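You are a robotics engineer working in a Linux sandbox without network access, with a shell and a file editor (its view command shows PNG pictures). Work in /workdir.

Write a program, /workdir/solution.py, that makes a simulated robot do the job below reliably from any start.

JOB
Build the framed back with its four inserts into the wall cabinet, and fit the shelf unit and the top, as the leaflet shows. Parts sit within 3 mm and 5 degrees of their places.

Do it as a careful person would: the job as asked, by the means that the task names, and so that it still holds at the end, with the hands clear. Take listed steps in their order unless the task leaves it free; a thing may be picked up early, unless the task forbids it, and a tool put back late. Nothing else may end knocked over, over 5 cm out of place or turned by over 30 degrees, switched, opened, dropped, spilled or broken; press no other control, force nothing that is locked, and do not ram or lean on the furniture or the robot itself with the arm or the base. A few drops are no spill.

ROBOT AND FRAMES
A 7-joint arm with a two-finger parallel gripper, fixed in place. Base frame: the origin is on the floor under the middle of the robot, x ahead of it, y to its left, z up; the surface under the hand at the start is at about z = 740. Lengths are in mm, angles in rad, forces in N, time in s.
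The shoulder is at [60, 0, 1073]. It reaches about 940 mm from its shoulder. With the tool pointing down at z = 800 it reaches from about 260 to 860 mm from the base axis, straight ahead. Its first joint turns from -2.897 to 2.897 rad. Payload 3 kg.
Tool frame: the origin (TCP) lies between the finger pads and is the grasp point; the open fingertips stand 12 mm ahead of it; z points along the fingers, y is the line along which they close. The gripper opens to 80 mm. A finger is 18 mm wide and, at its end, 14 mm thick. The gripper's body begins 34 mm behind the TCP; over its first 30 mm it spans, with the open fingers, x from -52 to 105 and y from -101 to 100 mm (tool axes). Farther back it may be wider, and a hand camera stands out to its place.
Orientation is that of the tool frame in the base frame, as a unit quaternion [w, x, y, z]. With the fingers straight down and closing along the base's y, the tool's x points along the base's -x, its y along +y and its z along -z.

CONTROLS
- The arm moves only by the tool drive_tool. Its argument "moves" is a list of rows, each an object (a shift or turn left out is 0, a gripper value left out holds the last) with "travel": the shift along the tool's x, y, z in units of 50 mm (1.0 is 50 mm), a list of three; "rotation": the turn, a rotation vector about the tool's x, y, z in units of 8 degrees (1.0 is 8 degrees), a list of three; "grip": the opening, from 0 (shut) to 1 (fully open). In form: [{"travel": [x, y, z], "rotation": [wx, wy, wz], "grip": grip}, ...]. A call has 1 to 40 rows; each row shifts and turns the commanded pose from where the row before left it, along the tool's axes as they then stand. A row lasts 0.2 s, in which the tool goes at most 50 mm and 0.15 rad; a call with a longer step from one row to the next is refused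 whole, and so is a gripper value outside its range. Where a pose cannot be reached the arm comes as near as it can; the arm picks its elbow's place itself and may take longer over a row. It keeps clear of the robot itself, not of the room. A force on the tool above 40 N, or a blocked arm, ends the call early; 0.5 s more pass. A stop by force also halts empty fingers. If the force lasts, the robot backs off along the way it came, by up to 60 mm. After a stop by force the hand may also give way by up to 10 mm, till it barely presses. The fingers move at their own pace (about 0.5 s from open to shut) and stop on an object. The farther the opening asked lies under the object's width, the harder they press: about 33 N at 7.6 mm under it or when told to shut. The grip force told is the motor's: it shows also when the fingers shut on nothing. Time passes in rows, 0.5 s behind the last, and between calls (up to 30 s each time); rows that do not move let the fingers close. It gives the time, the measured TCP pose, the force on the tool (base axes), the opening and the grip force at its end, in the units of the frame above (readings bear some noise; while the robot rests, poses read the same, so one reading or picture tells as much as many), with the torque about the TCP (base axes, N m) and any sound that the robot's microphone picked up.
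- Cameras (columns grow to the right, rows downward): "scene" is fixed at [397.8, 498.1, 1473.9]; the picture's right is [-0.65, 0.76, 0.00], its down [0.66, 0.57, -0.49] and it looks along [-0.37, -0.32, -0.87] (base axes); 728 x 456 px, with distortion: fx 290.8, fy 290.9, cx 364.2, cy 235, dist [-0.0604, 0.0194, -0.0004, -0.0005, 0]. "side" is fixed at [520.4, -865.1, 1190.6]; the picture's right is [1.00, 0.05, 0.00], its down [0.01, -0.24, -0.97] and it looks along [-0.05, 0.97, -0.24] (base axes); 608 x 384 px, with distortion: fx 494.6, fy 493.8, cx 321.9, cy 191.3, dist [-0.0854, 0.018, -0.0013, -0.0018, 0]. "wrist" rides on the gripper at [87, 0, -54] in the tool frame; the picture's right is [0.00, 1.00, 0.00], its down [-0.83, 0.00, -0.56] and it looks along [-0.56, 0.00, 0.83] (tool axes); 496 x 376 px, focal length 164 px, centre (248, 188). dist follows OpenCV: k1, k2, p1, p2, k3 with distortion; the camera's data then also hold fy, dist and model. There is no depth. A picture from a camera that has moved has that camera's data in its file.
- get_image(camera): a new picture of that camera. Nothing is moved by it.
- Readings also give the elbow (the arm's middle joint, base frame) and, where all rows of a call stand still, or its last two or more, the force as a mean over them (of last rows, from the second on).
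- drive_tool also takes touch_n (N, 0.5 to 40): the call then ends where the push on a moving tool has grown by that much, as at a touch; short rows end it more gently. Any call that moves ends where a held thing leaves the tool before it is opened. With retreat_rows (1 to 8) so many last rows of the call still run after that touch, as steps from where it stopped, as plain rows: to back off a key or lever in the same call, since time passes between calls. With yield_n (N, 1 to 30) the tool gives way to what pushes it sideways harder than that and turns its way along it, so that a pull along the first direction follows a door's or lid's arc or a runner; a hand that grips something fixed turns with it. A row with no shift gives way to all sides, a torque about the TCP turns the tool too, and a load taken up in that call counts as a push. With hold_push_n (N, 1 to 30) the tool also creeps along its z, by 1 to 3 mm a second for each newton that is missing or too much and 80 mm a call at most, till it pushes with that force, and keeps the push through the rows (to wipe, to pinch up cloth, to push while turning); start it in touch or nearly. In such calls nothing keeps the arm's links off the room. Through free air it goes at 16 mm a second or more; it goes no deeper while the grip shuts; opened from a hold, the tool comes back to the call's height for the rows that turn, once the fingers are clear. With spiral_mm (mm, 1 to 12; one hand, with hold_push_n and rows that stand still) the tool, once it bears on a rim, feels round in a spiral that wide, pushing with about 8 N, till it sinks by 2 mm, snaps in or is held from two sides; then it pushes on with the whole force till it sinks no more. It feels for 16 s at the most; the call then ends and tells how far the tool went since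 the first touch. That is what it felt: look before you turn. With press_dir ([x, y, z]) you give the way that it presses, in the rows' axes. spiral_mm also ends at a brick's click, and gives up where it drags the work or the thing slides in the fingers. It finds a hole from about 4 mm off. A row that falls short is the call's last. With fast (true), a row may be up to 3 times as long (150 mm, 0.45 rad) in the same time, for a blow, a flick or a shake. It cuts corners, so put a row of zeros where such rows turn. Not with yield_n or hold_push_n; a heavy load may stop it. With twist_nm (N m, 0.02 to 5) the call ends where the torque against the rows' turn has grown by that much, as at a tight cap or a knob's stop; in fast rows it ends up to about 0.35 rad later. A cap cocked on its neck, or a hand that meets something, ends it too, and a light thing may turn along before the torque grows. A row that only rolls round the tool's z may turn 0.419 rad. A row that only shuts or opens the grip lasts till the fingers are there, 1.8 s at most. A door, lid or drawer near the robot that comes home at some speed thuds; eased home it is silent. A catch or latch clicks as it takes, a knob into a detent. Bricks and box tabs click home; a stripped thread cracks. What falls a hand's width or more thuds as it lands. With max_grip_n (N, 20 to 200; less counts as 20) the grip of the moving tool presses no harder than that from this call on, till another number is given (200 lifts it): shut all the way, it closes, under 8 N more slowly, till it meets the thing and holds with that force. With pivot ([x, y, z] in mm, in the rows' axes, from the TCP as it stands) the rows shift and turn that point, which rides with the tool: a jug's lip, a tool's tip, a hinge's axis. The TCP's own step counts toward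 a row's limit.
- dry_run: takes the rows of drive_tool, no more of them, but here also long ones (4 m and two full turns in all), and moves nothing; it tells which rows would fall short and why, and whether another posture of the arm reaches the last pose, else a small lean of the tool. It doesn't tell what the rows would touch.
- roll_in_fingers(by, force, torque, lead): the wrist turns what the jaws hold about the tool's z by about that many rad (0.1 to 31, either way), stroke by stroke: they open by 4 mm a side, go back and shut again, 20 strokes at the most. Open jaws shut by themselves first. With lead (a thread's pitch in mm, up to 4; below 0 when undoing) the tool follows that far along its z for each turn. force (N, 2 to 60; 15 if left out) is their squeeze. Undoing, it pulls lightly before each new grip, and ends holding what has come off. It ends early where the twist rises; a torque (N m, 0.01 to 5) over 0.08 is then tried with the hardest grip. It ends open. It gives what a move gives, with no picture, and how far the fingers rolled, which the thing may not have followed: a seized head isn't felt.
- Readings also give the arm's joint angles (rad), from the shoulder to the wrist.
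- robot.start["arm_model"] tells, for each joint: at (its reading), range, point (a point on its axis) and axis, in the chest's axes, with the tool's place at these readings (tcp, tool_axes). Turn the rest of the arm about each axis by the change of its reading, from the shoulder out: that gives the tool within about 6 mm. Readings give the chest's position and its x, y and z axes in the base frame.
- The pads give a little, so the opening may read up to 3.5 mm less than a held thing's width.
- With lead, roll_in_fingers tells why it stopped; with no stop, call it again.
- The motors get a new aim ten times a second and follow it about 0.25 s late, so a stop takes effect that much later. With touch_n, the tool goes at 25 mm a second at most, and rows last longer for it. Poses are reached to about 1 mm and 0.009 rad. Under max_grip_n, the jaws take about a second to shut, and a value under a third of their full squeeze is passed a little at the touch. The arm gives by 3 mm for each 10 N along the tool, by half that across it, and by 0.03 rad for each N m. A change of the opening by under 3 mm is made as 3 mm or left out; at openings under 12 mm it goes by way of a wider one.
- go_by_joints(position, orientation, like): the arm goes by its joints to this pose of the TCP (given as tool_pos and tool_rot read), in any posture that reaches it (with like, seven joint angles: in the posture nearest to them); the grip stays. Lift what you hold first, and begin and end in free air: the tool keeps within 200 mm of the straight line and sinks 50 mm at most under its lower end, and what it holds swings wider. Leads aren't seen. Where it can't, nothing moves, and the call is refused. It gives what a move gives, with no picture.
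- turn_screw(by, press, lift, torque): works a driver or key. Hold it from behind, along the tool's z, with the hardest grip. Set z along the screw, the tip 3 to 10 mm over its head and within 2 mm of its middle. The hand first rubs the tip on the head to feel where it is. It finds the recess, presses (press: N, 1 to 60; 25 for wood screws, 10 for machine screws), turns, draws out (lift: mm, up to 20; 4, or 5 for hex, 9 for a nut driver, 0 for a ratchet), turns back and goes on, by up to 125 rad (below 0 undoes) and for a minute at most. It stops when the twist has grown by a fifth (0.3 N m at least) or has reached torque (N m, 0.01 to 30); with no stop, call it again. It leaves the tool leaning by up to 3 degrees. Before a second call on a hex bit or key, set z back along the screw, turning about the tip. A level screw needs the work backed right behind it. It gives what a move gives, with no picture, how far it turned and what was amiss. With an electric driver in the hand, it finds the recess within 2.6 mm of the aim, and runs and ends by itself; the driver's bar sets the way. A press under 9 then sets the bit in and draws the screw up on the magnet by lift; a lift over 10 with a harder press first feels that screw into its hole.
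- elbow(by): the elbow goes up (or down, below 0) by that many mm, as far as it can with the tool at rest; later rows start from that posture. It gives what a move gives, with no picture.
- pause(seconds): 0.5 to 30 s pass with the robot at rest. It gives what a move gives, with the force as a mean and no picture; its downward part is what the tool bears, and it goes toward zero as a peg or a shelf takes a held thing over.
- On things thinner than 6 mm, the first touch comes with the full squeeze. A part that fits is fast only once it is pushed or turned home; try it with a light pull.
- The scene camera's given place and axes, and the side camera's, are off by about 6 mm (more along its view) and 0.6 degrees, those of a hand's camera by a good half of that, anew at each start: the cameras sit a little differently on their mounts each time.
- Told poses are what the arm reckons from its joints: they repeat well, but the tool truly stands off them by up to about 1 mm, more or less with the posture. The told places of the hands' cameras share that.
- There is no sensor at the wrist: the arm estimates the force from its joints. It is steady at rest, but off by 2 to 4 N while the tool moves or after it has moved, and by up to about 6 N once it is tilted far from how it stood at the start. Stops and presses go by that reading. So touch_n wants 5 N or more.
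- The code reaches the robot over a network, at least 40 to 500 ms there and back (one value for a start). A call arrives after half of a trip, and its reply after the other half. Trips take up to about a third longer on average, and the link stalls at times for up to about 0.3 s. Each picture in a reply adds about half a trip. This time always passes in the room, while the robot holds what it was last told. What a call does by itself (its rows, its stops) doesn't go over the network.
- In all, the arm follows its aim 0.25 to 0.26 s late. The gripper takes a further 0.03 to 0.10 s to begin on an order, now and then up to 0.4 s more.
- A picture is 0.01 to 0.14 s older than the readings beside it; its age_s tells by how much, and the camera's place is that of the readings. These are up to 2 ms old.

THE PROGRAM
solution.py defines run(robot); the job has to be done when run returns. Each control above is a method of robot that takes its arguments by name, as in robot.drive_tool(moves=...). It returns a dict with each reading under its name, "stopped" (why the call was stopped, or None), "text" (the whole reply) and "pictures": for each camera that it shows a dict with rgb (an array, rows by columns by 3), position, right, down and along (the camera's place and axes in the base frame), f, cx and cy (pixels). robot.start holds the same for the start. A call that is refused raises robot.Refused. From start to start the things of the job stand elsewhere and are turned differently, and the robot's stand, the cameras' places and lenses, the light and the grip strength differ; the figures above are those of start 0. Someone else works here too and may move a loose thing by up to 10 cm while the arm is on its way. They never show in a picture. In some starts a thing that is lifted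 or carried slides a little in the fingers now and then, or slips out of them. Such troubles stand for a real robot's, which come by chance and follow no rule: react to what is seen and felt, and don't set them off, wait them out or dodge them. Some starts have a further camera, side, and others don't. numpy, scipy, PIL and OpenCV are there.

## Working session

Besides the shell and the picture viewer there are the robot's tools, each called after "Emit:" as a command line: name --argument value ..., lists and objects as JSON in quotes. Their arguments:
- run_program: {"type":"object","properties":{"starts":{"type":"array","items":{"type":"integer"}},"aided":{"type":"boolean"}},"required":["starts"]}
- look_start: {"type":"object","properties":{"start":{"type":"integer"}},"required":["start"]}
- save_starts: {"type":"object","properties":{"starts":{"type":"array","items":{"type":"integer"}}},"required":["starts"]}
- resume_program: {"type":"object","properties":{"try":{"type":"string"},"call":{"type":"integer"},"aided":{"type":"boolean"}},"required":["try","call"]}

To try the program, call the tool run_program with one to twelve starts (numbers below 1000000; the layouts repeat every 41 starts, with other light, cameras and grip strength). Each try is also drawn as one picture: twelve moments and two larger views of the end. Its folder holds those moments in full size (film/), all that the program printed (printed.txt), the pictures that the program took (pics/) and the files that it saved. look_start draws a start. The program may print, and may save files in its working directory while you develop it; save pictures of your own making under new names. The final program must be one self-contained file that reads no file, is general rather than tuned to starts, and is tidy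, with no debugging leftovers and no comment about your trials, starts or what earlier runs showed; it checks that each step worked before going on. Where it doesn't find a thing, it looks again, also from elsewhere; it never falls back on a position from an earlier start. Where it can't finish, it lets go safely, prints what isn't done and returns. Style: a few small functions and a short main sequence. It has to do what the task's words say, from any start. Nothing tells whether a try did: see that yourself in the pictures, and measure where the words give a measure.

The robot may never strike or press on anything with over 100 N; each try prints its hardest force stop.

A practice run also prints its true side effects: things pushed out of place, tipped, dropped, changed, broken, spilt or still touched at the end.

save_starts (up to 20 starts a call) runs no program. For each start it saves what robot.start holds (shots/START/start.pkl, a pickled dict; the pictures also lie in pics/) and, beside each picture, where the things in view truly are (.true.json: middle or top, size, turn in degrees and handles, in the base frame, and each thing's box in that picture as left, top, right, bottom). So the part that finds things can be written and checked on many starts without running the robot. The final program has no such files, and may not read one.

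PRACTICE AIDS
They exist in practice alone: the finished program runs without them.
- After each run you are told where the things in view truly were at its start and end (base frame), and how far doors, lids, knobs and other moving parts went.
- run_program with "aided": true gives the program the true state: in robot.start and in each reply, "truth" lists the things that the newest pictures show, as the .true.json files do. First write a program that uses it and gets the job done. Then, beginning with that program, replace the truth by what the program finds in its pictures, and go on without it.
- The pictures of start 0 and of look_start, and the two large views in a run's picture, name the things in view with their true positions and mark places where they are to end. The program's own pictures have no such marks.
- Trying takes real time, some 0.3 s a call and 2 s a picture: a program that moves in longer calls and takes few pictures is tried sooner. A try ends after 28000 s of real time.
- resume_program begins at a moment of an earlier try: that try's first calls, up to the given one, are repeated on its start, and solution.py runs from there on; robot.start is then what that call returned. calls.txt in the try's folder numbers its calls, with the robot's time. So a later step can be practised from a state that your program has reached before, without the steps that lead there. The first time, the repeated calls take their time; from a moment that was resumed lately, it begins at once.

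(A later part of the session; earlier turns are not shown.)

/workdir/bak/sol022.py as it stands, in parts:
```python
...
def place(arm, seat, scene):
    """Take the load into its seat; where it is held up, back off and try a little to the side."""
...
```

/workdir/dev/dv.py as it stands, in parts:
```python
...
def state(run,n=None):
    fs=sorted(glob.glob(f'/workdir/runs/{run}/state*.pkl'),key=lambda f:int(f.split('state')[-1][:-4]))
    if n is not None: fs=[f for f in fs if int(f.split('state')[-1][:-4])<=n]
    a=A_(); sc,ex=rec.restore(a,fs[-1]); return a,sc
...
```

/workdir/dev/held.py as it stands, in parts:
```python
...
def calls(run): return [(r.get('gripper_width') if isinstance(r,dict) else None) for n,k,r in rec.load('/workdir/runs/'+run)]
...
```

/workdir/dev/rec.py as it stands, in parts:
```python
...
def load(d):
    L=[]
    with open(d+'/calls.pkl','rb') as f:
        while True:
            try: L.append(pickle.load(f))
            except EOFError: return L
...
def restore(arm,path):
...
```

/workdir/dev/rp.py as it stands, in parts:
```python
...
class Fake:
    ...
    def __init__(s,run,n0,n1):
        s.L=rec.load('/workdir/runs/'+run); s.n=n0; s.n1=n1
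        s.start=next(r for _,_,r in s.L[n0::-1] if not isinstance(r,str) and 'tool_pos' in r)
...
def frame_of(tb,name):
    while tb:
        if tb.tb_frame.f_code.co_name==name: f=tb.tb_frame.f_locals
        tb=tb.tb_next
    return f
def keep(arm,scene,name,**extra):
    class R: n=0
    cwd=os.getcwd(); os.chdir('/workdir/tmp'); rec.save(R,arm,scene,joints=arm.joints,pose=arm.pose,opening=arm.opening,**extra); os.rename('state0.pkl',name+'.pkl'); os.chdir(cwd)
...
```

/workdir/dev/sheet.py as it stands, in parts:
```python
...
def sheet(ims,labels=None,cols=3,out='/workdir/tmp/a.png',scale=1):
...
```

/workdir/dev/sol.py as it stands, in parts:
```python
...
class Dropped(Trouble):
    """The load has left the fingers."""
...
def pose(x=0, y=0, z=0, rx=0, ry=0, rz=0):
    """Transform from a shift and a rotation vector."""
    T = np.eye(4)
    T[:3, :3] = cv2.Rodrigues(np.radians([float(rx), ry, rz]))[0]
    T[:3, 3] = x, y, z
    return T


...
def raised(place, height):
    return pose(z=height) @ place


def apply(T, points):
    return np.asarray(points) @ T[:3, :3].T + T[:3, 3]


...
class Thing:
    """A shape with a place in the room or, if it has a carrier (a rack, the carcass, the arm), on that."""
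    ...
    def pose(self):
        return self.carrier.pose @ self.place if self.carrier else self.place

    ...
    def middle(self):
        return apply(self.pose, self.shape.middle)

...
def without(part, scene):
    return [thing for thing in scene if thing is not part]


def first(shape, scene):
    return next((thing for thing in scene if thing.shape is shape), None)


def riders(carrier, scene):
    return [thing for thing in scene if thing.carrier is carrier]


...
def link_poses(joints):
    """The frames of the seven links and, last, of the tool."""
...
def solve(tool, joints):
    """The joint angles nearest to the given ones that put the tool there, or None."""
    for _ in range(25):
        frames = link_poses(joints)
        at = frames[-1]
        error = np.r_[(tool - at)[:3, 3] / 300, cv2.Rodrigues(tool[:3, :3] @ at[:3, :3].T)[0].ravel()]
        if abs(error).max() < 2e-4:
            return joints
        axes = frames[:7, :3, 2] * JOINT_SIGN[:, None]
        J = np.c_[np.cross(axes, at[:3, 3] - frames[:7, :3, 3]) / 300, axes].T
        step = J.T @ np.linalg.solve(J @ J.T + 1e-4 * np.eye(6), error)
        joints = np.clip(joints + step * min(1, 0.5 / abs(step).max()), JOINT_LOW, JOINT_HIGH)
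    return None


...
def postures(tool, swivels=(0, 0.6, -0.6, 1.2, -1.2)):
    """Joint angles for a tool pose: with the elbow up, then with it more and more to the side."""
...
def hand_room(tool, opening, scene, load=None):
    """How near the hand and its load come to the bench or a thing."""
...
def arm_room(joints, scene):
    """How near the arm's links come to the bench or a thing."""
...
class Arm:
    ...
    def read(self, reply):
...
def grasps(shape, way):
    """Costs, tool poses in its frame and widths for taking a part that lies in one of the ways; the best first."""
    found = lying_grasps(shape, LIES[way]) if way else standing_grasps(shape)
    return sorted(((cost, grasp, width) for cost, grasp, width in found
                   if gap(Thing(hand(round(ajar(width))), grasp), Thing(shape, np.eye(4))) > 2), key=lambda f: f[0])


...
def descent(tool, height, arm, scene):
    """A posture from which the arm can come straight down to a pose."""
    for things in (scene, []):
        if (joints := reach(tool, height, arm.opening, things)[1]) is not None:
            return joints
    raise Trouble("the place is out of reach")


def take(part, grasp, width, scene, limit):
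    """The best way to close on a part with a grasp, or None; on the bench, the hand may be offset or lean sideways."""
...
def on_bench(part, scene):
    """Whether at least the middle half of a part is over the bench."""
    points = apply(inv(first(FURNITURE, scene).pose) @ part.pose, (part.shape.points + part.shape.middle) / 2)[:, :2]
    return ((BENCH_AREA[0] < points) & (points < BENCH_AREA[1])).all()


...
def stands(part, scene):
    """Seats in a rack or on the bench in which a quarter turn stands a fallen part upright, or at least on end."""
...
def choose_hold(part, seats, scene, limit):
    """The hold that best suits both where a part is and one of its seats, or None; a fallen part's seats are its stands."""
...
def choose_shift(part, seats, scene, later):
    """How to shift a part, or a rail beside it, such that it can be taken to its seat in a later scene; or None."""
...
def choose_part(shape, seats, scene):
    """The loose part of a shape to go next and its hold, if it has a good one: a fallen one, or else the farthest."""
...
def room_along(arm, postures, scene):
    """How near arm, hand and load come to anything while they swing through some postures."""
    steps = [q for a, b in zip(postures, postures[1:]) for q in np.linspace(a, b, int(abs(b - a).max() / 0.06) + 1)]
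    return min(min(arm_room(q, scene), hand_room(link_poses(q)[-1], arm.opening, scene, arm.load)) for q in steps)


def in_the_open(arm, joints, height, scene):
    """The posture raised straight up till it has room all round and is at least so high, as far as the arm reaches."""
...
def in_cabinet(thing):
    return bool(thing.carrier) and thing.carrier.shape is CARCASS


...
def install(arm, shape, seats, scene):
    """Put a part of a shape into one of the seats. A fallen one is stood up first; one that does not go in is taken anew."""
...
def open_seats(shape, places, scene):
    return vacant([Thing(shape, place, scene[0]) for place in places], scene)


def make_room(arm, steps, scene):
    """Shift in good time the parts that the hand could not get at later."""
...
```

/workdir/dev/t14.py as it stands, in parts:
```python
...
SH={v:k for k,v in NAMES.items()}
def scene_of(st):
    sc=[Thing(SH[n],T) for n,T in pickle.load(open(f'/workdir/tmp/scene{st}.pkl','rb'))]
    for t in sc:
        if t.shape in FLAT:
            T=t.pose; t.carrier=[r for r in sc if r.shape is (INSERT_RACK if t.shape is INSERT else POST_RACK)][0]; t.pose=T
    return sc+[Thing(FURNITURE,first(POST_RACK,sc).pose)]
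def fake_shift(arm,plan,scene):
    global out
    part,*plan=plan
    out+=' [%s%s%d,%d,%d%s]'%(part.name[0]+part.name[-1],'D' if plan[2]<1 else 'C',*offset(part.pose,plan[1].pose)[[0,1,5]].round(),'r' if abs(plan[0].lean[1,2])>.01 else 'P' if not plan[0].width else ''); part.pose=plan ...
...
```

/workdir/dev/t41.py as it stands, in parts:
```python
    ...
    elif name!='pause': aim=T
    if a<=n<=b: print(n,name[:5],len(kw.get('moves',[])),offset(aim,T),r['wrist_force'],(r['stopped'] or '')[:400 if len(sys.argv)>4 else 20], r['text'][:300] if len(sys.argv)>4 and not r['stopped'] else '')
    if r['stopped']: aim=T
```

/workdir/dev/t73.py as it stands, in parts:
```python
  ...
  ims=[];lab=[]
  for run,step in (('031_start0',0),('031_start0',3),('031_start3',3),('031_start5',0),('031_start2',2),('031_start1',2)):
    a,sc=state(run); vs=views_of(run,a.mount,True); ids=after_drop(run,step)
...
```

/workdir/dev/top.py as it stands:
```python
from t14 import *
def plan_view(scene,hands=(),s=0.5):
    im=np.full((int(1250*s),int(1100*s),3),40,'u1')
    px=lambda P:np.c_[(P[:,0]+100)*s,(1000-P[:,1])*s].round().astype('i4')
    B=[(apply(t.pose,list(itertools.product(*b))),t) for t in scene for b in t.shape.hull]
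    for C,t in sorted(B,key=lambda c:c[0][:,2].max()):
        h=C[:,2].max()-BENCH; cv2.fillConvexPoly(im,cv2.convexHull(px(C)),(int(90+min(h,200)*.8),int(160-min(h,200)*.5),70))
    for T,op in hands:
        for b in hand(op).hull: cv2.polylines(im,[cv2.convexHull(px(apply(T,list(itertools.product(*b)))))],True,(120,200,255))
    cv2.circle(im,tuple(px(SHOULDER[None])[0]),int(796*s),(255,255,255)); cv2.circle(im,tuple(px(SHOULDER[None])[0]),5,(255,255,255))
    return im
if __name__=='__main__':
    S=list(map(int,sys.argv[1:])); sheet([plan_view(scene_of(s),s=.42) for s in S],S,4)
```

```bash
cd /workdir/dev; sed -n '/#44[4-9] /,/#458 /p' ../runs/031_start4/log.txt | cut -c1-190 | head -30; python3 - <<'EOF'
from rp import *
ims=[];lab=[]
for run,n,st in (('031_start4',155,353),('031_start4',284,353),('031_start4',454,490),('031_start5',337,356)):
    L=rec.load('/workdir/runs/'+run); r=L[n][2]; a,sc=state(run,st); q=np.array(r['joint angles'])
    print(run,n,[(t.name,round(arm_room(q,[t]))) for t in sc if arm_room(q,[t])<40],[l for l in r['text'].split('\n') if 'lean' in l or 'stopped' in l],r['wrist_force'])
    im=plan_view(sc,[(link_poses(q)[-1],0)],s=.8); F=link_poses(q)
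    for k,b in ARM_BALLS.items():
        for c,rad in zip(apply(F[k],np.array(b)[:,:3]),np.array(b)[:,3]):
            cv2.circle(im,(int((c[0]+100)*.8),int((1000-c[1])*.8)),int(rad*.8),(255,255,0))
            if k==4: cv2.putText(im,'%d'%(c[2]-BENCH-rad),(int((c[0]+100)*.8),int((1000-c[1])*.8)),0,.4,(255,255,255))
    ims.append(im[:800,100:800]); lab.append(f'{run} {n}')
sheet(ims,lab,2)
EOF
grep -n "51 N\|limit" ../runs/031_start5/log.txt | cut -c1-220
```

```text
  #444 go_by t=874.0 p=[263.1, 627.8, 1060.2] F=[-0.3, -1.4, -1.3] T=[0.21, -0.27, 0.09] w=0.0 
  #446 picture
   travel 40 2 [0, 0]
  #447 go_by t=877.9 p=[263.4, 628.2, 1060.1] F=[-0.2, -1.7, -0.7] T=[0.18, -0.29, 0.12] w=0.0 
  #449 picture
! rake stile [290.93 712.52 800.1 ] [75.  0.  0.]
  #450 drive t=880.4 p=[263.2, 628.3, 1060.2] F=[0.2, -1.8, -0.7] T=[0.21, -0.26, 0.06] w=0.0 
   travel 33 2 [0, 80]
  #451 go_by t=883.6 p=[290.8, 712.5, 940.4] F=[0.2, -1.1, 0.4] T=[0.23, -0.15, 0.01] w=0.0 
  #452 drive t=887.5 p=[290.7, 712.3, 860.4] F=[0.5, 0.3, 1.0] T=[-0.1, -0.05, 0.04] w=0.0 
  #453 drive t=890.4 p=[290.4, 712.1, 802.8] F=[-0.9, -0.9, 0.4] T=[0.06, -0.26, 0.03] w=0.0 
  #454 drive t=895.4 p=[318.3, 720.6, 793.8] F=[-0.1, -1.0, -0.9] T=[0.09, -0.2, 0.02] w=0.0 stopped in row 22: the arm was blocked (hand on something ou
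  #455 drive t=896.9 p=[318.4, 719.7, 872.2] F=[-1.4, -0.6, -1.6] T=[0.05, -0.32, 0.01] w=0.0 
   travel 33 2 [40, 0]
  #456 drive t=898.0 p=[317.5, 719.4, 911.2] F=[0.7, -2.2, -1.3] T=[0.37, -0.04, 0.0] w=0.0 
  #457 go_by t=899.9 p=[292.9, 617.3, 1060.3] F=[1.7, -0.3, -0.9] T=[0.03, 0.03, 0.02] w=0.0 
  #459 picture
   travel 40 2 [0, 0]
  #460 go_by t=903.8 p=[292.3, 617.6, 1060.0] F=[-1.8, 1.1, 0.8] T=[0.0, -0.36, 0.1] w=0.0 
  #462 picture
   travel 40 2 [0, 0]
  #463 go_by t=907.7 p=[292.8, 617.7, 1060.1] F=[-0.7, 0.5, -1.3] T=[0.05, -0.23, -0.02] w=0.0 
  #465 picture
    stile 4 0.54 1.42 [312. 718. 748.] [0.06 1.   0.  ]
    stile 4 0.54 0.88 [312. 718. 747.] [-0.04 -1.   -0.  ]
! found again stile [ 38.   -36.48   9.51  -9.84 -34.22  13.43] [0.06 1.   0.  ]
   travel 40 2 [0, 80]
  #466 go_by t=916.3 p=[287.4, 652.7, 997.6] F=[-0.2, -2.3, 0.2] T=[0.35, -0.26, -0.07] w=0.0 
  #467 drive t=920.1 p=[287.6, 652.9, 917.3] F=[-2.2, 0.6, 0.2] T=[0.05, -0.45, 0.0] w=0.0 
  #469 picture
031_start4 155 [('carcass', -9)] ['the forearm leant on something, up to 5 N'] [0.2, -4.1, 6.0]
031_start4 284 [('carcass', 14)] ['the wrist leant on something, up to 7 N'] [-3.5, 3.7, 8.9]
031_start4 454 [('carcass', 3), ('muntin', 26)] ['the wrist leant on something, up to 46 N', 'stopped in row 22: the arm was blocked (hand on something outside); the commanded pose is now the measured one'] [-0.1, -1.0, -0.9]
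031_start5 337 [('carcass', -9)] ['the forearm leant on something, up to 8 N', 'stopped in row 24: the force on the tool passed its limit at 51 N (the readings are from after the stop); the commanded pose is now the measured one'] [0.1, 0.6, 0.6]
754:  #337 drive t=604.6 p=[630.8, 329.7, 756.6] F=[0.1, 0.6, 0.6] T=[0.06, 0.01, -0.05] w=0.0 stopped in row 24: the force on the tool passed its limit at
```

View /workdir/tmp/a.png

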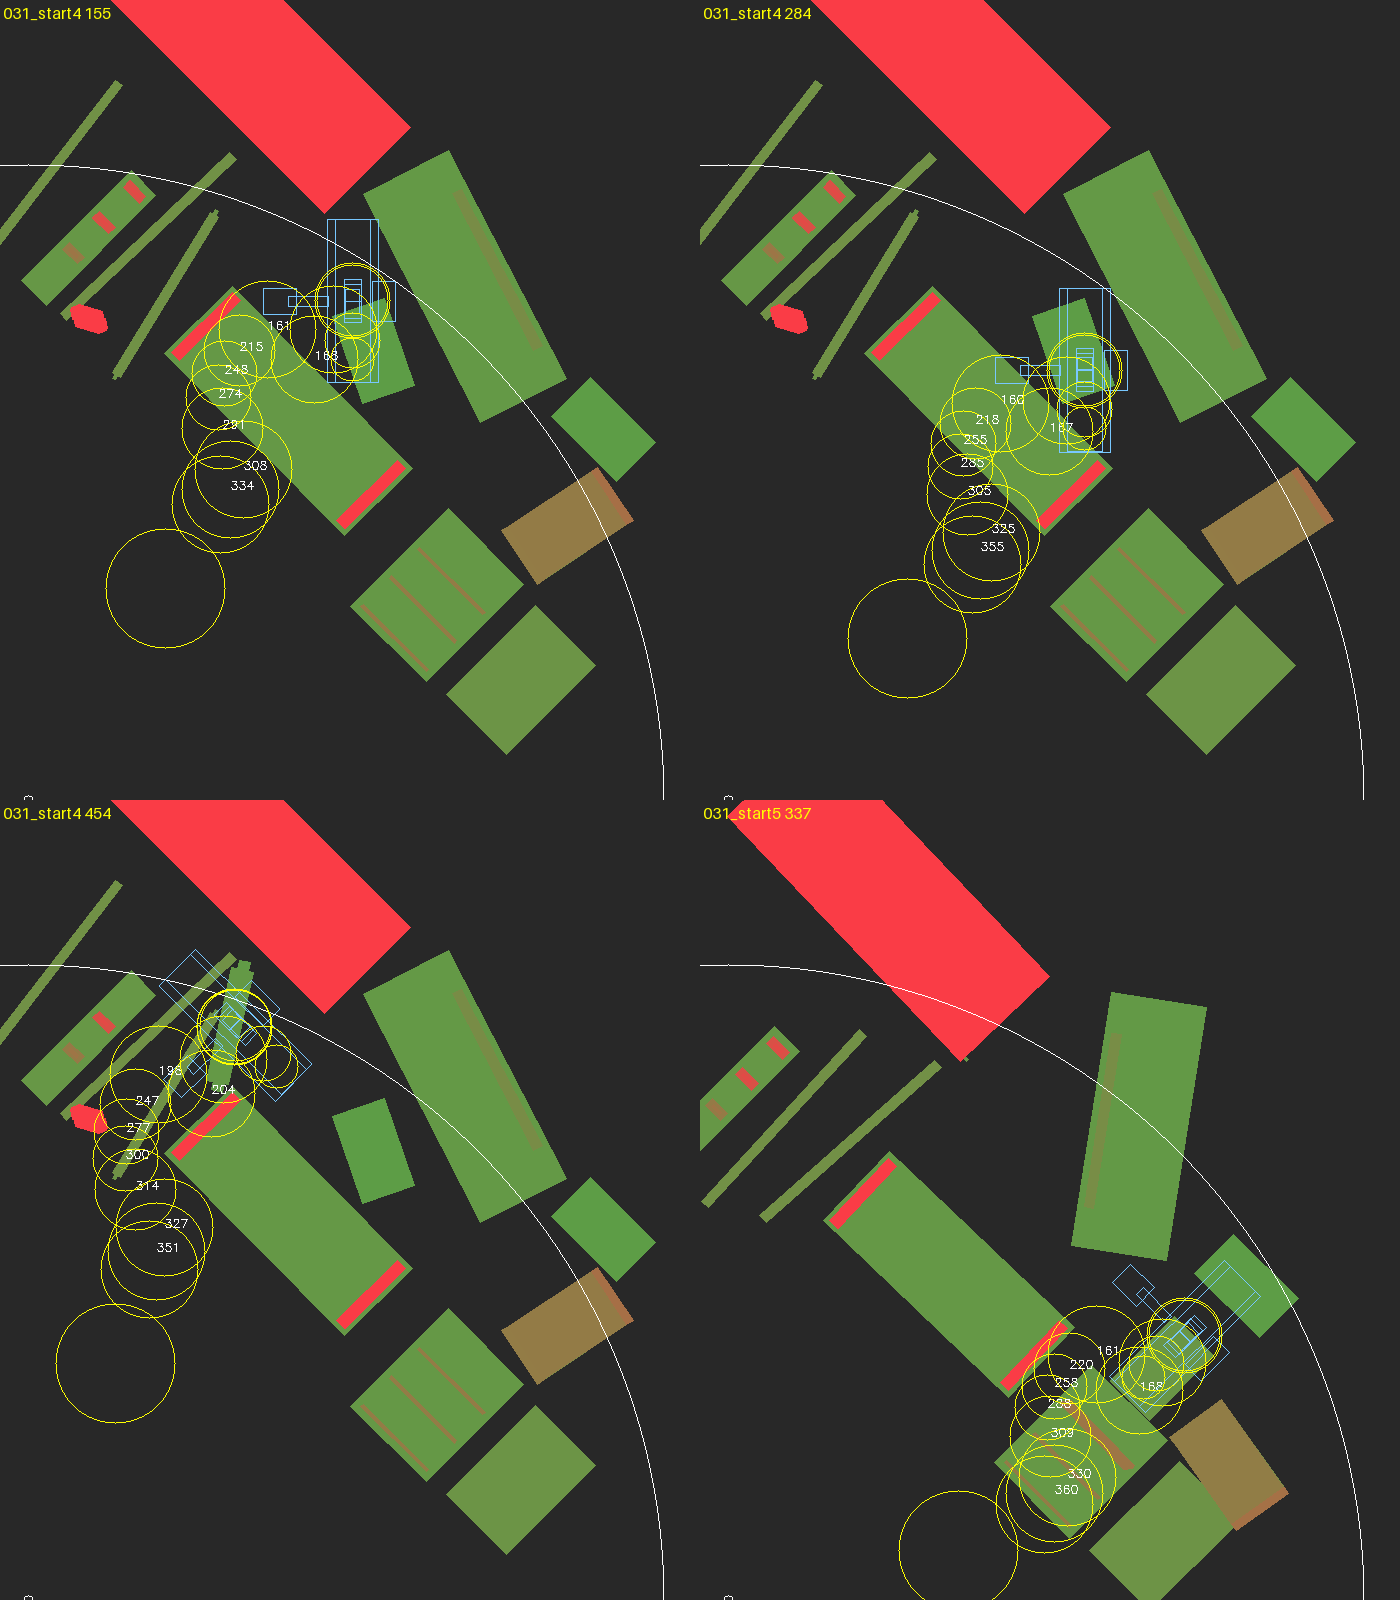

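```bash
cd /workdir/dev; cat > fall.py <<'EOF'
"""Synthetic falls: scenes at each step, and crude resting poses."""
from top import *
def clone(sc):
    new=[Thing(t.shape,t.place.copy()) for t in sc]
    for a,b in zip(sc,new): b.carrier=new[sc.index(a.carrier)] if a.carrier else None
    return new
def stages(st):
    import t14; t14.out=''; sol.shift=t14.fake_shift
    scene=scene_of(st); out=[]
    with contextlib.redirect_stdout(io.StringIO()):
      for sh,seats in FRAME+FILLING:
        for _ in seats:
            fr=open_seats(sh,seats,scene)
            if len(riders(scene[0],scene))==3: make_room(None,FILLING,scene)
            part,h=choose_part(sh,fr,scene); o=without(part,scene); seat=fr[0]
            if not h and not part.carrier and (p:=choose_shift(part,fr,scene,scene)): t14.fake_shift(None,p,scene); part,h=choose_part(sh,fr,scene)
            h=h or choose_hold(part,fr,o,28)
            if h: seat=h.seat
            out.append(([(t.name,t.place.copy(),scene.index(t.carrier) if t.carrier else None) for t in scene],scene.index(part),seat.middle))
            part.carrier,part.place=scene[0],seat.place
    return out
def load_stage(st,k):
    S,i,goal=pickle.load(open(f'/workdir/tmp/stages{st}.pkl','rb'))[k]
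    sc=[Thing(SH[n],T) for n,T,c in S]
    for t,(n,T,c) in zip(sc,S): t.carrier=None if c is None else sc[c]
    return sc,sc[i],goal
def heightmap(sc):
    H=np.zeros((1500,1400),'f4')
    B=[apply(t.pose,list(itertools.product(*b))) for t in sc for b in t.shape.hull]
    for C in sorted(B,key=lambda C:C[:,2].max()): cv2.fillConvexPoly(H,cv2.convexHull((C[:,:2]+(200,300)).round().astype('i4')),float(C[:,2].max()-BENCH))
    return H
def settle(shape,xy,yaw,H,flip):
    flat=pose(rz=90*(shape in POSTS))@LIES[4+flip]; P=np.concatenate([np.stack(np.meshgrid(*[np.linspace(a,b,int((b-a)/4)+2) for a,b in box]),-1).reshape(-1,3) for box in shape.hull])-shape.middle
    def h(p,r):
        R=pose(rz=yaw)@pose(ry=p)@pose(rx=r)@flat; Q=apply(R,P); u=(Q[:,:2]+xy+(200,300)).round().astype(int)
        return (H[u[:,1].clip(0,1499),u[:,0].clip(0,1399)]-Q[:,2]).max(),R
    p=r=0
    for s in (6,3,1,.3):
        while True:
            c=min(((h(p+a*s,r+b*s)[0],abs(a)+abs(b),p+a*s,r+b*s) for a in(-1,0,1) for b in(-1,0,1)))
            if c[1]==0: break
            p,r=c[2:]
    z,R=h(p,r); return (pose(*xy,BENCH+z+.2)@R@pose(*-shape.middle)) if z<45 and abs(p)<35 and abs(r)<60 else None
LAST={1:2,2:2,3:8,4:10,5:10}
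def cases(st,k,n,seed=0):
    dice=np.random.default_rng(st*100+k+seed*10000); sc,part,goal=load_stage(st,k); H=heightmap(without(part,sc)); out=[]
    while len(out)<n:
        c=part.middle[:2]+(goal[:2]-part.middle[:2])*(dice.uniform(0,.6) if dice.random()<.35 else 0); a=dice.uniform(0,360)
        if part.shape in RAILS: xy=c+dice.normal(size=2)*25; a=pp(part.pose)[5]+dice.normal()*25
        else: xy=c+pose(rz=a)[:2,0]*dice.uniform(20,part.shape.radius*1.9); a+=dice.normal()*25
        T=settle(part.shape,xy,a,H,dice.integers(2))
        if T is not None and on_bench(Thing(part.shape,T),sc): out.append(T)
    return out
def case_scene(st,k,T):
    sc,part,_=load_stage(st,LAST.get(k,k)); part.place,part.carrier=T,None
    sh,pl=next(s for s in (FRAME+FILLING)[::1 if LAST.get(k,k)<8 else -1] if s[0] is part.shape)
    return sc,part,open_seats(sh,pl,sc)
LAYOUTS=sorted(int(f.split('scene')[-1][:-4]) for f in glob.glob('/workdir/tmp/scene*.pkl'))
if __name__=='__main__':
    for st in LAYOUTS[int(sys.argv[1])::2]:
        pickle.dump(stages(st),open(f'/workdir/tmp/stages{st}.pkl','wb'))
        pickle.dump({k:cases(st,k,2) for k in (0,1,2,3,4,6)},open(f'/workdir/tmp/falls{st}.pkl','wb'))
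EOF
time (python3 fall.py 0 & python3 fall.py 1; wait); ls ../tmp/falls*.pkl | wc -l
cat > t74.py <<'EOF'
from fall import *
res={}
for st in LAYOUTS[int(sys.argv[1])::2]:
    for k,Ts in pickle.load(open(f'/workdir/tmp/falls{st}.pkl','rb')).items():
        if str(k) not in sys.argv[2]: continue
        for i,T in enumerate(Ts[:int(sys.argv[3])]):
            sc,part,seats=case_scene(st,k,T); o=without(part,sc); t0=time.time()
            if min(gap(part,t) for t in o)<-1: continue
            r='hold' if choose_hold(part,seats,o,15) else ('shift' if p[0] is part else 'other') if (p:=choose_shift(part,seats,sc,sc)) else 'hold28' if choose_hold(part,seats,o,28) else 'NOSPOT' if any(take(part,g,w,o,28) for c,g,w in grasps(part.shape,lie(T))) else 'NOGRIP'
            res[st,k,i]=r,time.time()-t0
            pickle.dump(res,open(f'/workdir/tmp/res{sys.argv[1]}.pkl','wb'))
EOF
cat > t75.py <<'EOF'
from fall import *
res={**pickle.load(open('/workdir/tmp/res0.pkl','rb')),**pickle.load(open('/workdir/tmp/res1.pkl','rb'))}
if __name__=='__main__':
  for k in sorted({k for _,k,_ in res}):
    R=[v for key,v in res.items() if key[1]==k]; print(k,dict(collections.Counter(r for r,t in R)),'%.0fs max %.0f'%(np.mean([t for r,t in R]),max(t for r,t in R)))
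EOF
(timeout 400 python3 t74.py 0 012346 1 & timeout 400 python3 t74.py 1 012346 1; wait); python3 t75.py
```

```text
36
Still running in the background as job /tmp/bash_jobs.1000/c138379bf27b (pid 11428).
real	6m25.470s
user	10m3.940s
sys	0m0.451s
```

```bash
cat /tmp/bash_jobs.1000/c138379bf27b/stdout /tmp/bash_jobs.1000/c138379bf27b/stderr; cd /workdir/dev; cat > t76.py <<'EOF'
from t75 import *
ims=[];lab=[]
for (st,k,i),(r,t) in sorted(res.items(),key=lambda x:x[0][1]):
    if r in sys.argv[2:] and str(k) in sys.argv[1]:
        T=pickle.load(open(f'/workdir/tmp/falls{st}.pkl','rb'))[k][i]; sc,part,seats=case_scene(st,k,T)
        im=plan_view(sc,s=.8); px=lambda P:np.c_[(P[:,0]+100)*.8,(1000-P[:,1])*.8].round().astype('i4')
        cv2.polylines(im,[cv2.convexHull(px(apply(T,part.shape.points)))],True,(255,255,0),1); x,y=px(part.middle[None])[0].clip(160,700)
        ims.append(im[y-160:y+160,x-160:x+160]); lab.append(f'{st} k{k} {r} z{part.middle[2]-BENCH:.0f} {np.degrees(np.arccos(abs(T[2,1]))):.0f}')
sheet(ims[:30],lab,6)
EOF
python3 t76.py 0123 NOGRIP NOSPOT
```

```text
36
0 {'hold': 25, 'shift': 3, 'NOSPOT': 1, 'other': 2, 'NOGRIP': 3} 2s max 27
1 {'hold': 26, 'NOSPOT': 2, 'shift': 7, 'NOGRIP': 1} 1s max 19
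2 {'hold': 22, 'shift': 11, 'NOSPOT': 2, 'NOGRIP': 1} 1s max 25
3 {'hold': 28, 'NOGRIP': 4, 'shift': 2} 0s max 3
4 {'NOSPOT': 5, 'hold': 23, 'NOGRIP': 3} 6s max 87
6 {'hold': 25, 'shift': 8, 'NOGRIP': 2, 'other': 1} 1s max 6

real	6m25.470s
user	10m3.940s
sys	0m0.451s
```

View /workdir/tmp/a.png

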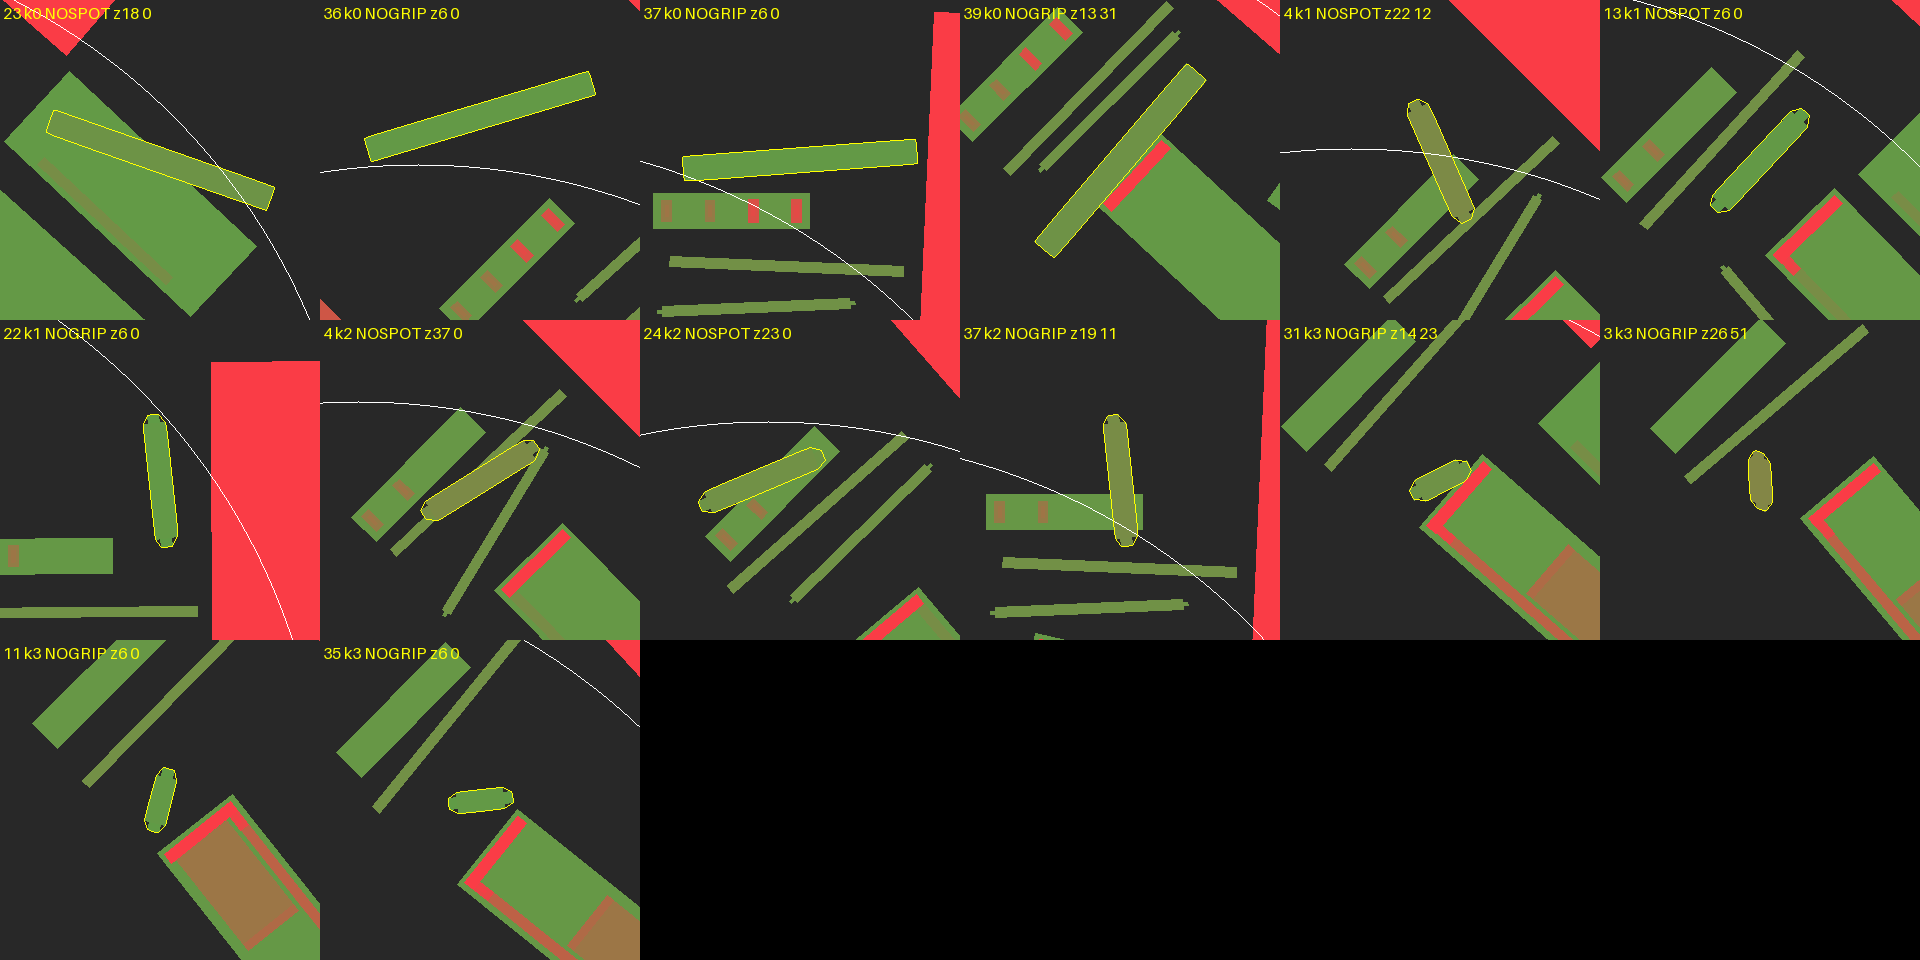

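```bash
cd /workdir/dev; sed -n '/#7[6-9] /,/FAIL/p' ../runs/031_start4/log.txt | sed 's/ F=\[[^]]*\]//; s/ T=\[[^]]*\]//' | cut -c1-170 | head -24; echo; sed -n '/shift stile/,/FAIL/p' ../runs/031_start1/log.txt | sed 's/ F=\[[^]]*\]//; s/ T=\[[^]]*\]//' | cut -c1-170 | grep -v "picture\|watch" | head -40; python3 - <<'EOF'
from rp import *
L=rec.load('/workdir/runs/031_start4')
for n in range(84,93):
    nm,kw,r=L[n]
    if nm=='go_by_joints': print(n,np.round(kw['position']),np.round(kw['like'],2),r if isinstance(r,str) else r['joint angles'])
    elif 'joint angles' in r: print(n,nm,r['joint angles'])
EOF
```

```text
  #76 go_by t=142.0 p=[238.5, 473.9, 867.8] w=31.0 
  #77 drive t=143.4 p=[238.6, 474.2, 847.7] w=31.0 
  #79 picture
   watch [('carcass', 0.82), ('top', 0.61), ('bottom rail', 0.95), ('middle rail', 0.88), ('top rail', 0.91)]
   far fit 0.91 [ 0.48  0.06  0.07 -0.   -0.26 -0.01]
  #80 drive t=147.8 p=[238.8, 473.4, 797.1] w=31.0 
  #82 picture
   near fit 0.95 [ 0.22 -0.25 -0.15 -0.04  0.1  -0.  ]
  #83 drive t=151.4 p=[237.9, 472.9, 756.9] w=31.0 
  #84 drive t=152.5 p=[237.9, 472.9, 756.9] w=25.2 
   gripped 25.2 [-0.96 -0.15  0.05  0.06 -0.12 -0.05]
  #85 drive t=154.3 p=[238.5, 472.7, 787.3] w=25.2 
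  #86 drive t=155.4 p=[238.6, 472.8, 846.7] w=25.2 
   travel 40 2 [200, 160]
  #87 drive t=158.7 p=[239.0, 472.0, 1046.8] w=25.2 
  #88 go_by_joints REFUSED it found no way there; nothing moved
  #89 go_by t=161.4 p=[170.7, 556.5, 961.5] w=25.2 
  #90 go_by_joints REFUSED it found no way there; nothing moved
  #91 go_by t=163.3 p=[136.0, 595.6, 960.4] w=25.2 
  #92 go_by_joints REFUSED it found no way there; nothing moved
! FAIL muntin the arm cannot go there: it found no way there; nothing moved

   shift stile 6.0 [  -0.      8.4  -101.     69.28   69.28  -69.28] [0. 0. 0. 0. 0. 0.] [-35.08  -0.03 -27.22  -0.01  25.     0.07] 0.5
  #203 drive t=363.5 p=[100.9, 771.2, 846.4] w=32.9 
   travel 35 3 [0, 0]
  #204 go_by t=367.2 p=[141.9, 533.3, 1200.1] w=32.9 
  #205 go_by t=369.7 p=[174.3, 744.2, 844.1] w=32.9 
   far fit 0.94 [ 0.08 -0.41 -0.49 -0.03  0.02  0.  ]
  #208 drive t=373.7 p=[173.6, 744.1, 794.3] w=32.9 
   near fit 0.95 [-0.04  0.14  0.18 -0.   -0.05  0.  ]
  #211 drive t=377.3 p=[174.3, 744.6, 754.1] w=32.9 
  #212 drive t=378.4 p=[174.2, 744.5, 753.9] w=27.3 
   gripped 27.3 [-0.3  -0.06  0.28 -0.1  -0.05  0.02]
  #213 drive t=379.1 p=[174.1, 744.5, 754.8] w=27.3 
  #214 drive t=381.5 p=[172.2, 781.9, 754.2] w=27.3 
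  #215 drive t=382.8 p=[172.5, 782.2, 754.0] w=32.4 
  #216 drive t=384.2 p=[172.0, 782.2, 783.2] w=32.4 
  #217 drive t=385.2 p=[172.3, 782.1, 833.5] w=32.4 
   hold stile 9.7 [  -0.     11.34 -121.     37.5   -37.5    84.22] [0. 0. 0. 0. 0. 0.]
  #218 drive t=386.2 p=[171.8, 782.2, 834.4] w=32.4 
   travel 35 3 [0, 0]
  #219 go_by t=390.7 p=[146.8, 532.6, 1199.5] w=32.4 
  #220 go_by t=393.7 p=[184.5, 765.8, 847.2] w=32.4 
   far fit 0.96 [-1.    0.07  0.36  0.01  0.25 -0.  ]
  #223 drive t=397.8 p=[184.5, 765.8, 797.3] w=32.4 
   near fit 0.96 [ 0.36 -0.1  -0.06  0.05 -0.08  0.  ]
  #226 drive t=401.4 p=[185.2, 766.0, 757.2] w=32.4 
  #227 drive t=402.4 p=[185.2, 766.0, 757.1] w=27.5 
   gripped 27.5 [-0.11  0.52  0.21 -0.05  0.21  0.25]
  #228 drive t=404.2 p=[185.0, 766.1, 787.5] w=27.5 
  #229 drive t=405.2 p=[185.0, 765.8, 847.7] w=27.5 
   travel 12 None None
! FAIL stile the arm finds no free way
84 drive_tool [1.072, 0.524, 0.112, 2.297, 2.485, 0.426, 0.216]
85 drive_tool [1.052, 0.442, 0.143, 2.328, 2.436, 0.379, 0.281]
86 drive_tool [1.005, 0.279, 0.222, 2.386, 2.293, 0.295, 0.468]
87 drive_tool [0.976, -0.258, 0.281, 2.578, 1.248, 0.319, 1.66]
88 [  70.  639. 1035.] [ 2.85  0.49 -1.32  2.18 -0.56  0.3   1.42] it found no way there; nothing moved
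89 [171. 556. 961.] [ 1.91  0.12 -0.52  2.38  0.34  0.31  1.54] [1.936, 0.119, -0.541, 2.379, 0.344, 0.312, 1.539]
90 [  70.  639. 1035.] [ 2.85  0.49 -1.32  2.18 -0.56  0.3   1.42] it found no way there; nothing moved
91 [136. 596. 960.] [ 2.39  0.31 -0.93  2.28 -0.11  0.31  1.48] [2.368, 0.298, -0.908, 2.279, -0.148, 0.309, 1.508]
92 [  70.  639. 1035.] [ 2.85  0.49 -1.32  2.18 -0.56  0.3   1.42] it found no way there; nothing moved
```

```bash
cd /workdir/dev; python3 - <<'EOF'
from rp import *
A=[];R=[]
for d in sorted(glob.glob('/workdir/runs/0[23]*_start*')):
    if not os.path.exists(d+'/calls.pkl'): continue
    for n,(nm,kw,r) in enumerate(rec.load(d)):
        if nm=='go_by_joints' and 'like' in kw:
            (R if isinstance(r,str) else A).append((kw['like'],d[14:],n,r if isinstance(r,str) else last))
        if not isinstance(r,str) and 'joint angles' in r: last=r['joint angles']
Q=np.array([a[0] for a in A]); print(len(A),len(R),Q.min(0),Q.max(0)); E=np.array([link_poses(q)[3][:3,3] for q in Q]); print('elbow',E.min(0),E.max(0))
i=np.argsort(-Q[:,0])[:6]; print(np.c_[Q[i],E[i]])
i=np.argsort(E[:,0])[:4]; print(np.c_[Q[i],E[i]])
for q,d,n,r in R: print(d,n,np.round(q,2),link_poses(np.array(q))[3][:3,3].round(),link_poses(np.array(q))[-1][:3,3].round(),r[:50])
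pickle.dump((A,R),open('/workdir/tmp/postures.pkl','wb'))
a,sc=state('031_start1',229); print([t.name for t in sc if lie(t.pose)])
S=pickle.load(open('/workdir/runs/031_start1/state229.pkl','rb')); print(S['load'] and S['load'][0])
a.joints=np.array(rec.load('/workdir/runs/031_start1')[229][2]['joint angles']); a.opening=27.5; a.pose=link_poses(a.joints)[-1]
rack=first(POST_RACK,sc)
for seat in stands(a.home,sc):
  for turn in (0,):
    goal=seat.pose@inv(a.load.place)
    if goal[2,2]<-.6:
        j=descent(raised(goal,26),45,a,sc); e=in_the_open(a,j,0,sc); s=in_the_open(a,a.joints,0,sc)
        print(pp(link_poses(j)[-1]),j,room_along(a,[j]*2,sc),pp(link_poses(e)[-1]),room_along(a,[e]*2,sc),room_along(a,[s]*2,sc),[(t.name,round(arm_room(e,[t])),round(hand_room(link_poses(e)[-1],27,[t],a.load))) for t in sc if room_along(a,[e]*2,[t])<30])
EOF
```

```text
2884 4 [-1.05 -0.64 -1.63  0.62 -1.38 -0.13 -3.48] [2.68 1.18 1.24 2.96 2.21 2.4  2.06]
elbow [ -27.6  -101.85 1118.41] [ 363.8   316.54 1399.59]
[[   2.68    0.05   -1.21    1.7    -0.12    1.56    1.83   54.49   88.94 1387.2 ]
 [   2.68    0.05   -1.2     1.7    -0.11    1.56    1.82   54.47   88.97 1387.19]
 [   2.67   -0.17   -1.09    1.82   -0.15    1.4     1.95  106.68   58.37 1390.92]
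 [   2.64    0.02   -1.25    1.71   -0.16    1.54    1.75   69.68   83.9  1388.48]
 [   2.63    0.02   -1.24    1.71   -0.16    1.54    1.75   69.04   84.43 1388.36]
 [   2.63    0.02   -1.24    1.71   -0.15    1.54    1.75   69.36   84.29 1388.39]]
[[   0.79   -0.64    0.01    2.53    0.08    0.74   -0.15  -27.6   -87.41 1375.24]
 [   0.37   -0.41    0.76    2.18    1.06    1.14    1.6   -27.39   27.42 1386.49]
 [   2.16    0.74   -0.9     1.52    0.4     1.26    2.    -25.69  244.71 1271.58]
 [   2.16    0.74   -0.9     1.52    0.41    1.26    2.    -25.67  245.32 1270.84]]
025_start153 372 [ 0.67  0.15 -0.    1.82 -0.    1.17 -3.3 ] [ 161.   80. 1373.] [ 532.  374. 1094.] it found no way there; nothing moved
031_start4 88 [ 2.85  0.49 -1.32  2.18 -0.56  0.3   1.42] [ -77.  125. 1342.] [  70.  639. 1035.] it found no way there; nothing moved
031_start4 90 [ 2.85  0.49 -1.32  2.18 -0.56  0.3   1.42] [ -77.  125. 1342.] [  70.  639. 1035.] it found no way there; nothing moved
031_start4 92 [ 2.85  0.49 -1.32  2.18 -0.56  0.3   1.42] [ -77.  125. 1342.] [  70.  639. 1035.] it found no way there; nothing moved
['muntin', 'insert']
stile
[ 111.57  608.43  937.13  179.99   47.69 -135.01] [ 2.76  0.77 -1.2   2.35  0.02 -0.02  1.06] -1.7222330698840316 [ 111.56  608.43  977.13  179.99   47.69 -135.01] -1.7924403745467328 35.7408522112909 [('stile', 123, -2)]Traceback (most recent call last):
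  File "<stdin>", line 22, in <module>
  File "/workdir/dev/sol.py", line 825, in descent
    raise Trouble("the place is out of reach")
sol.Trouble: the place is out of reach
```

```bash
cd /workdir/dev; cat >> rp.py <<'EOF'
def gym_replay(run,step,n1=10**6,quiet=True):
    """Replay one practice drop of a gym run; returns arm, scene (arm.tb = traceback of a Trouble)."""
    L=open(f'/workdir/runs/{run}/log.txt').read().split('\n'); i=next(i for i,l in enumerate(L) if l.startswith(f'STEP {step} '))
    n0=int(L[i-1].split()[-1]); name=L[i].split(None,2)[2]; kind=next((l.split()[-1] for l in L[i:] if 'practice drop' in l),None)
    r=Fake(run,n0,n1); arm=Arm(r); scene=rec.restore(arm,f'/workdir/runs/{run}/state{n0}.pkl')[0]; only=[]; f0,c0=sol.fetch,sol.choose_part
    def clumsy(arm,shape,seats,scene):
        seat=f0(arm,shape,seats,scene)
        if not only:
            only.append(arm.load); load,arm.load=arm.load,None
            for _ in range(3+(kind=='swing')): arm.read(r.drive_tool())
            arm.aim=arm.pose; arm.load=load; raise Dropped()
        if in_cabinet(seat): raise End
        return seat
    sol.fetch=clumsy; sol.choose_part=lambda sh,se,sc:(only[0],choose_hold(only[0],se,without(only[0],sc),15)) if only else c0(sh,se,sc)
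    shape,places=next(s for s in FRAME+FILLING if NAMES[s[0]].startswith(name))
    with contextlib.redirect_stdout(io.StringIO() if quiet else sys.stdout):
        try: install(arm,shape,open_seats(shape,places,scene),scene)
        except End as t: arm.tb=t.__traceback__
        except Trouble as t: print('trouble',t,file=sys.stderr); arm.tb=t.__traceback__
    sol.fetch,sol.choose_part=f0,c0; arm.part=only[0] if only else None
    return arm,scene
EOF
python3 - <<'EOF'
from rp import *
a,sc=gym_replay('031_start1',2); f=frame_of(a.tb,'travel'); seat=frame_of(a.tb,'approach')['seat']; print(pp(seat.place),pp(a.load.place))
for q in (a.joints,f['goal'],f['start'],f['end']):
    T=link_poses(q)[-1]; print(pp(T),q,[(t.name,round(arm_room(q,[t])),round(hand_room(T,27,[t],a.load)),round(hand_room(T,27,[t]))) for t in sc if room_along(a,[q]*2,[t])<30])
T=seat.pose@inv(a.load.place); print(pp(T),hand_room(T,33,sc),hand_room(T,27,sc))
keep(a,sc,'s1',goal=f['goal'])
EOF
```

```text
[  0.  27.   5.   0.   0. 180.] [  82.12    0.     89.48 -132.21    0.     90.  ]
[185.99 765.86 847.44 179.93 -41.98 128.67] [0.96 0.93 0.51 1.52 0.57 0.41 1.61] []
[ 111.6   608.46  937.13  179.99   47.69 -135.01] [ 2.76  0.77 -1.2   2.35  0.02 -0.02  1.06] [('stile', 91, -2, 14)]
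[ 185.99  765.85 1207.43  179.93  -41.97  128.67] [0.99 0.5  0.43 1.27 0.43 0.98 2.06] []
[ 111.6   608.46  977.13  179.99   47.69 -135.01] [ 2.84  0.71 -1.31  2.35 -0.    0.05  1.02] [('stile', 123, -2, 40)]
[ 111.57  608.43  866.13  179.99   47.69 -135.01] 2.4999999999998863 -0.5000000000001137
== state 0trouble the arm finds no free way
```

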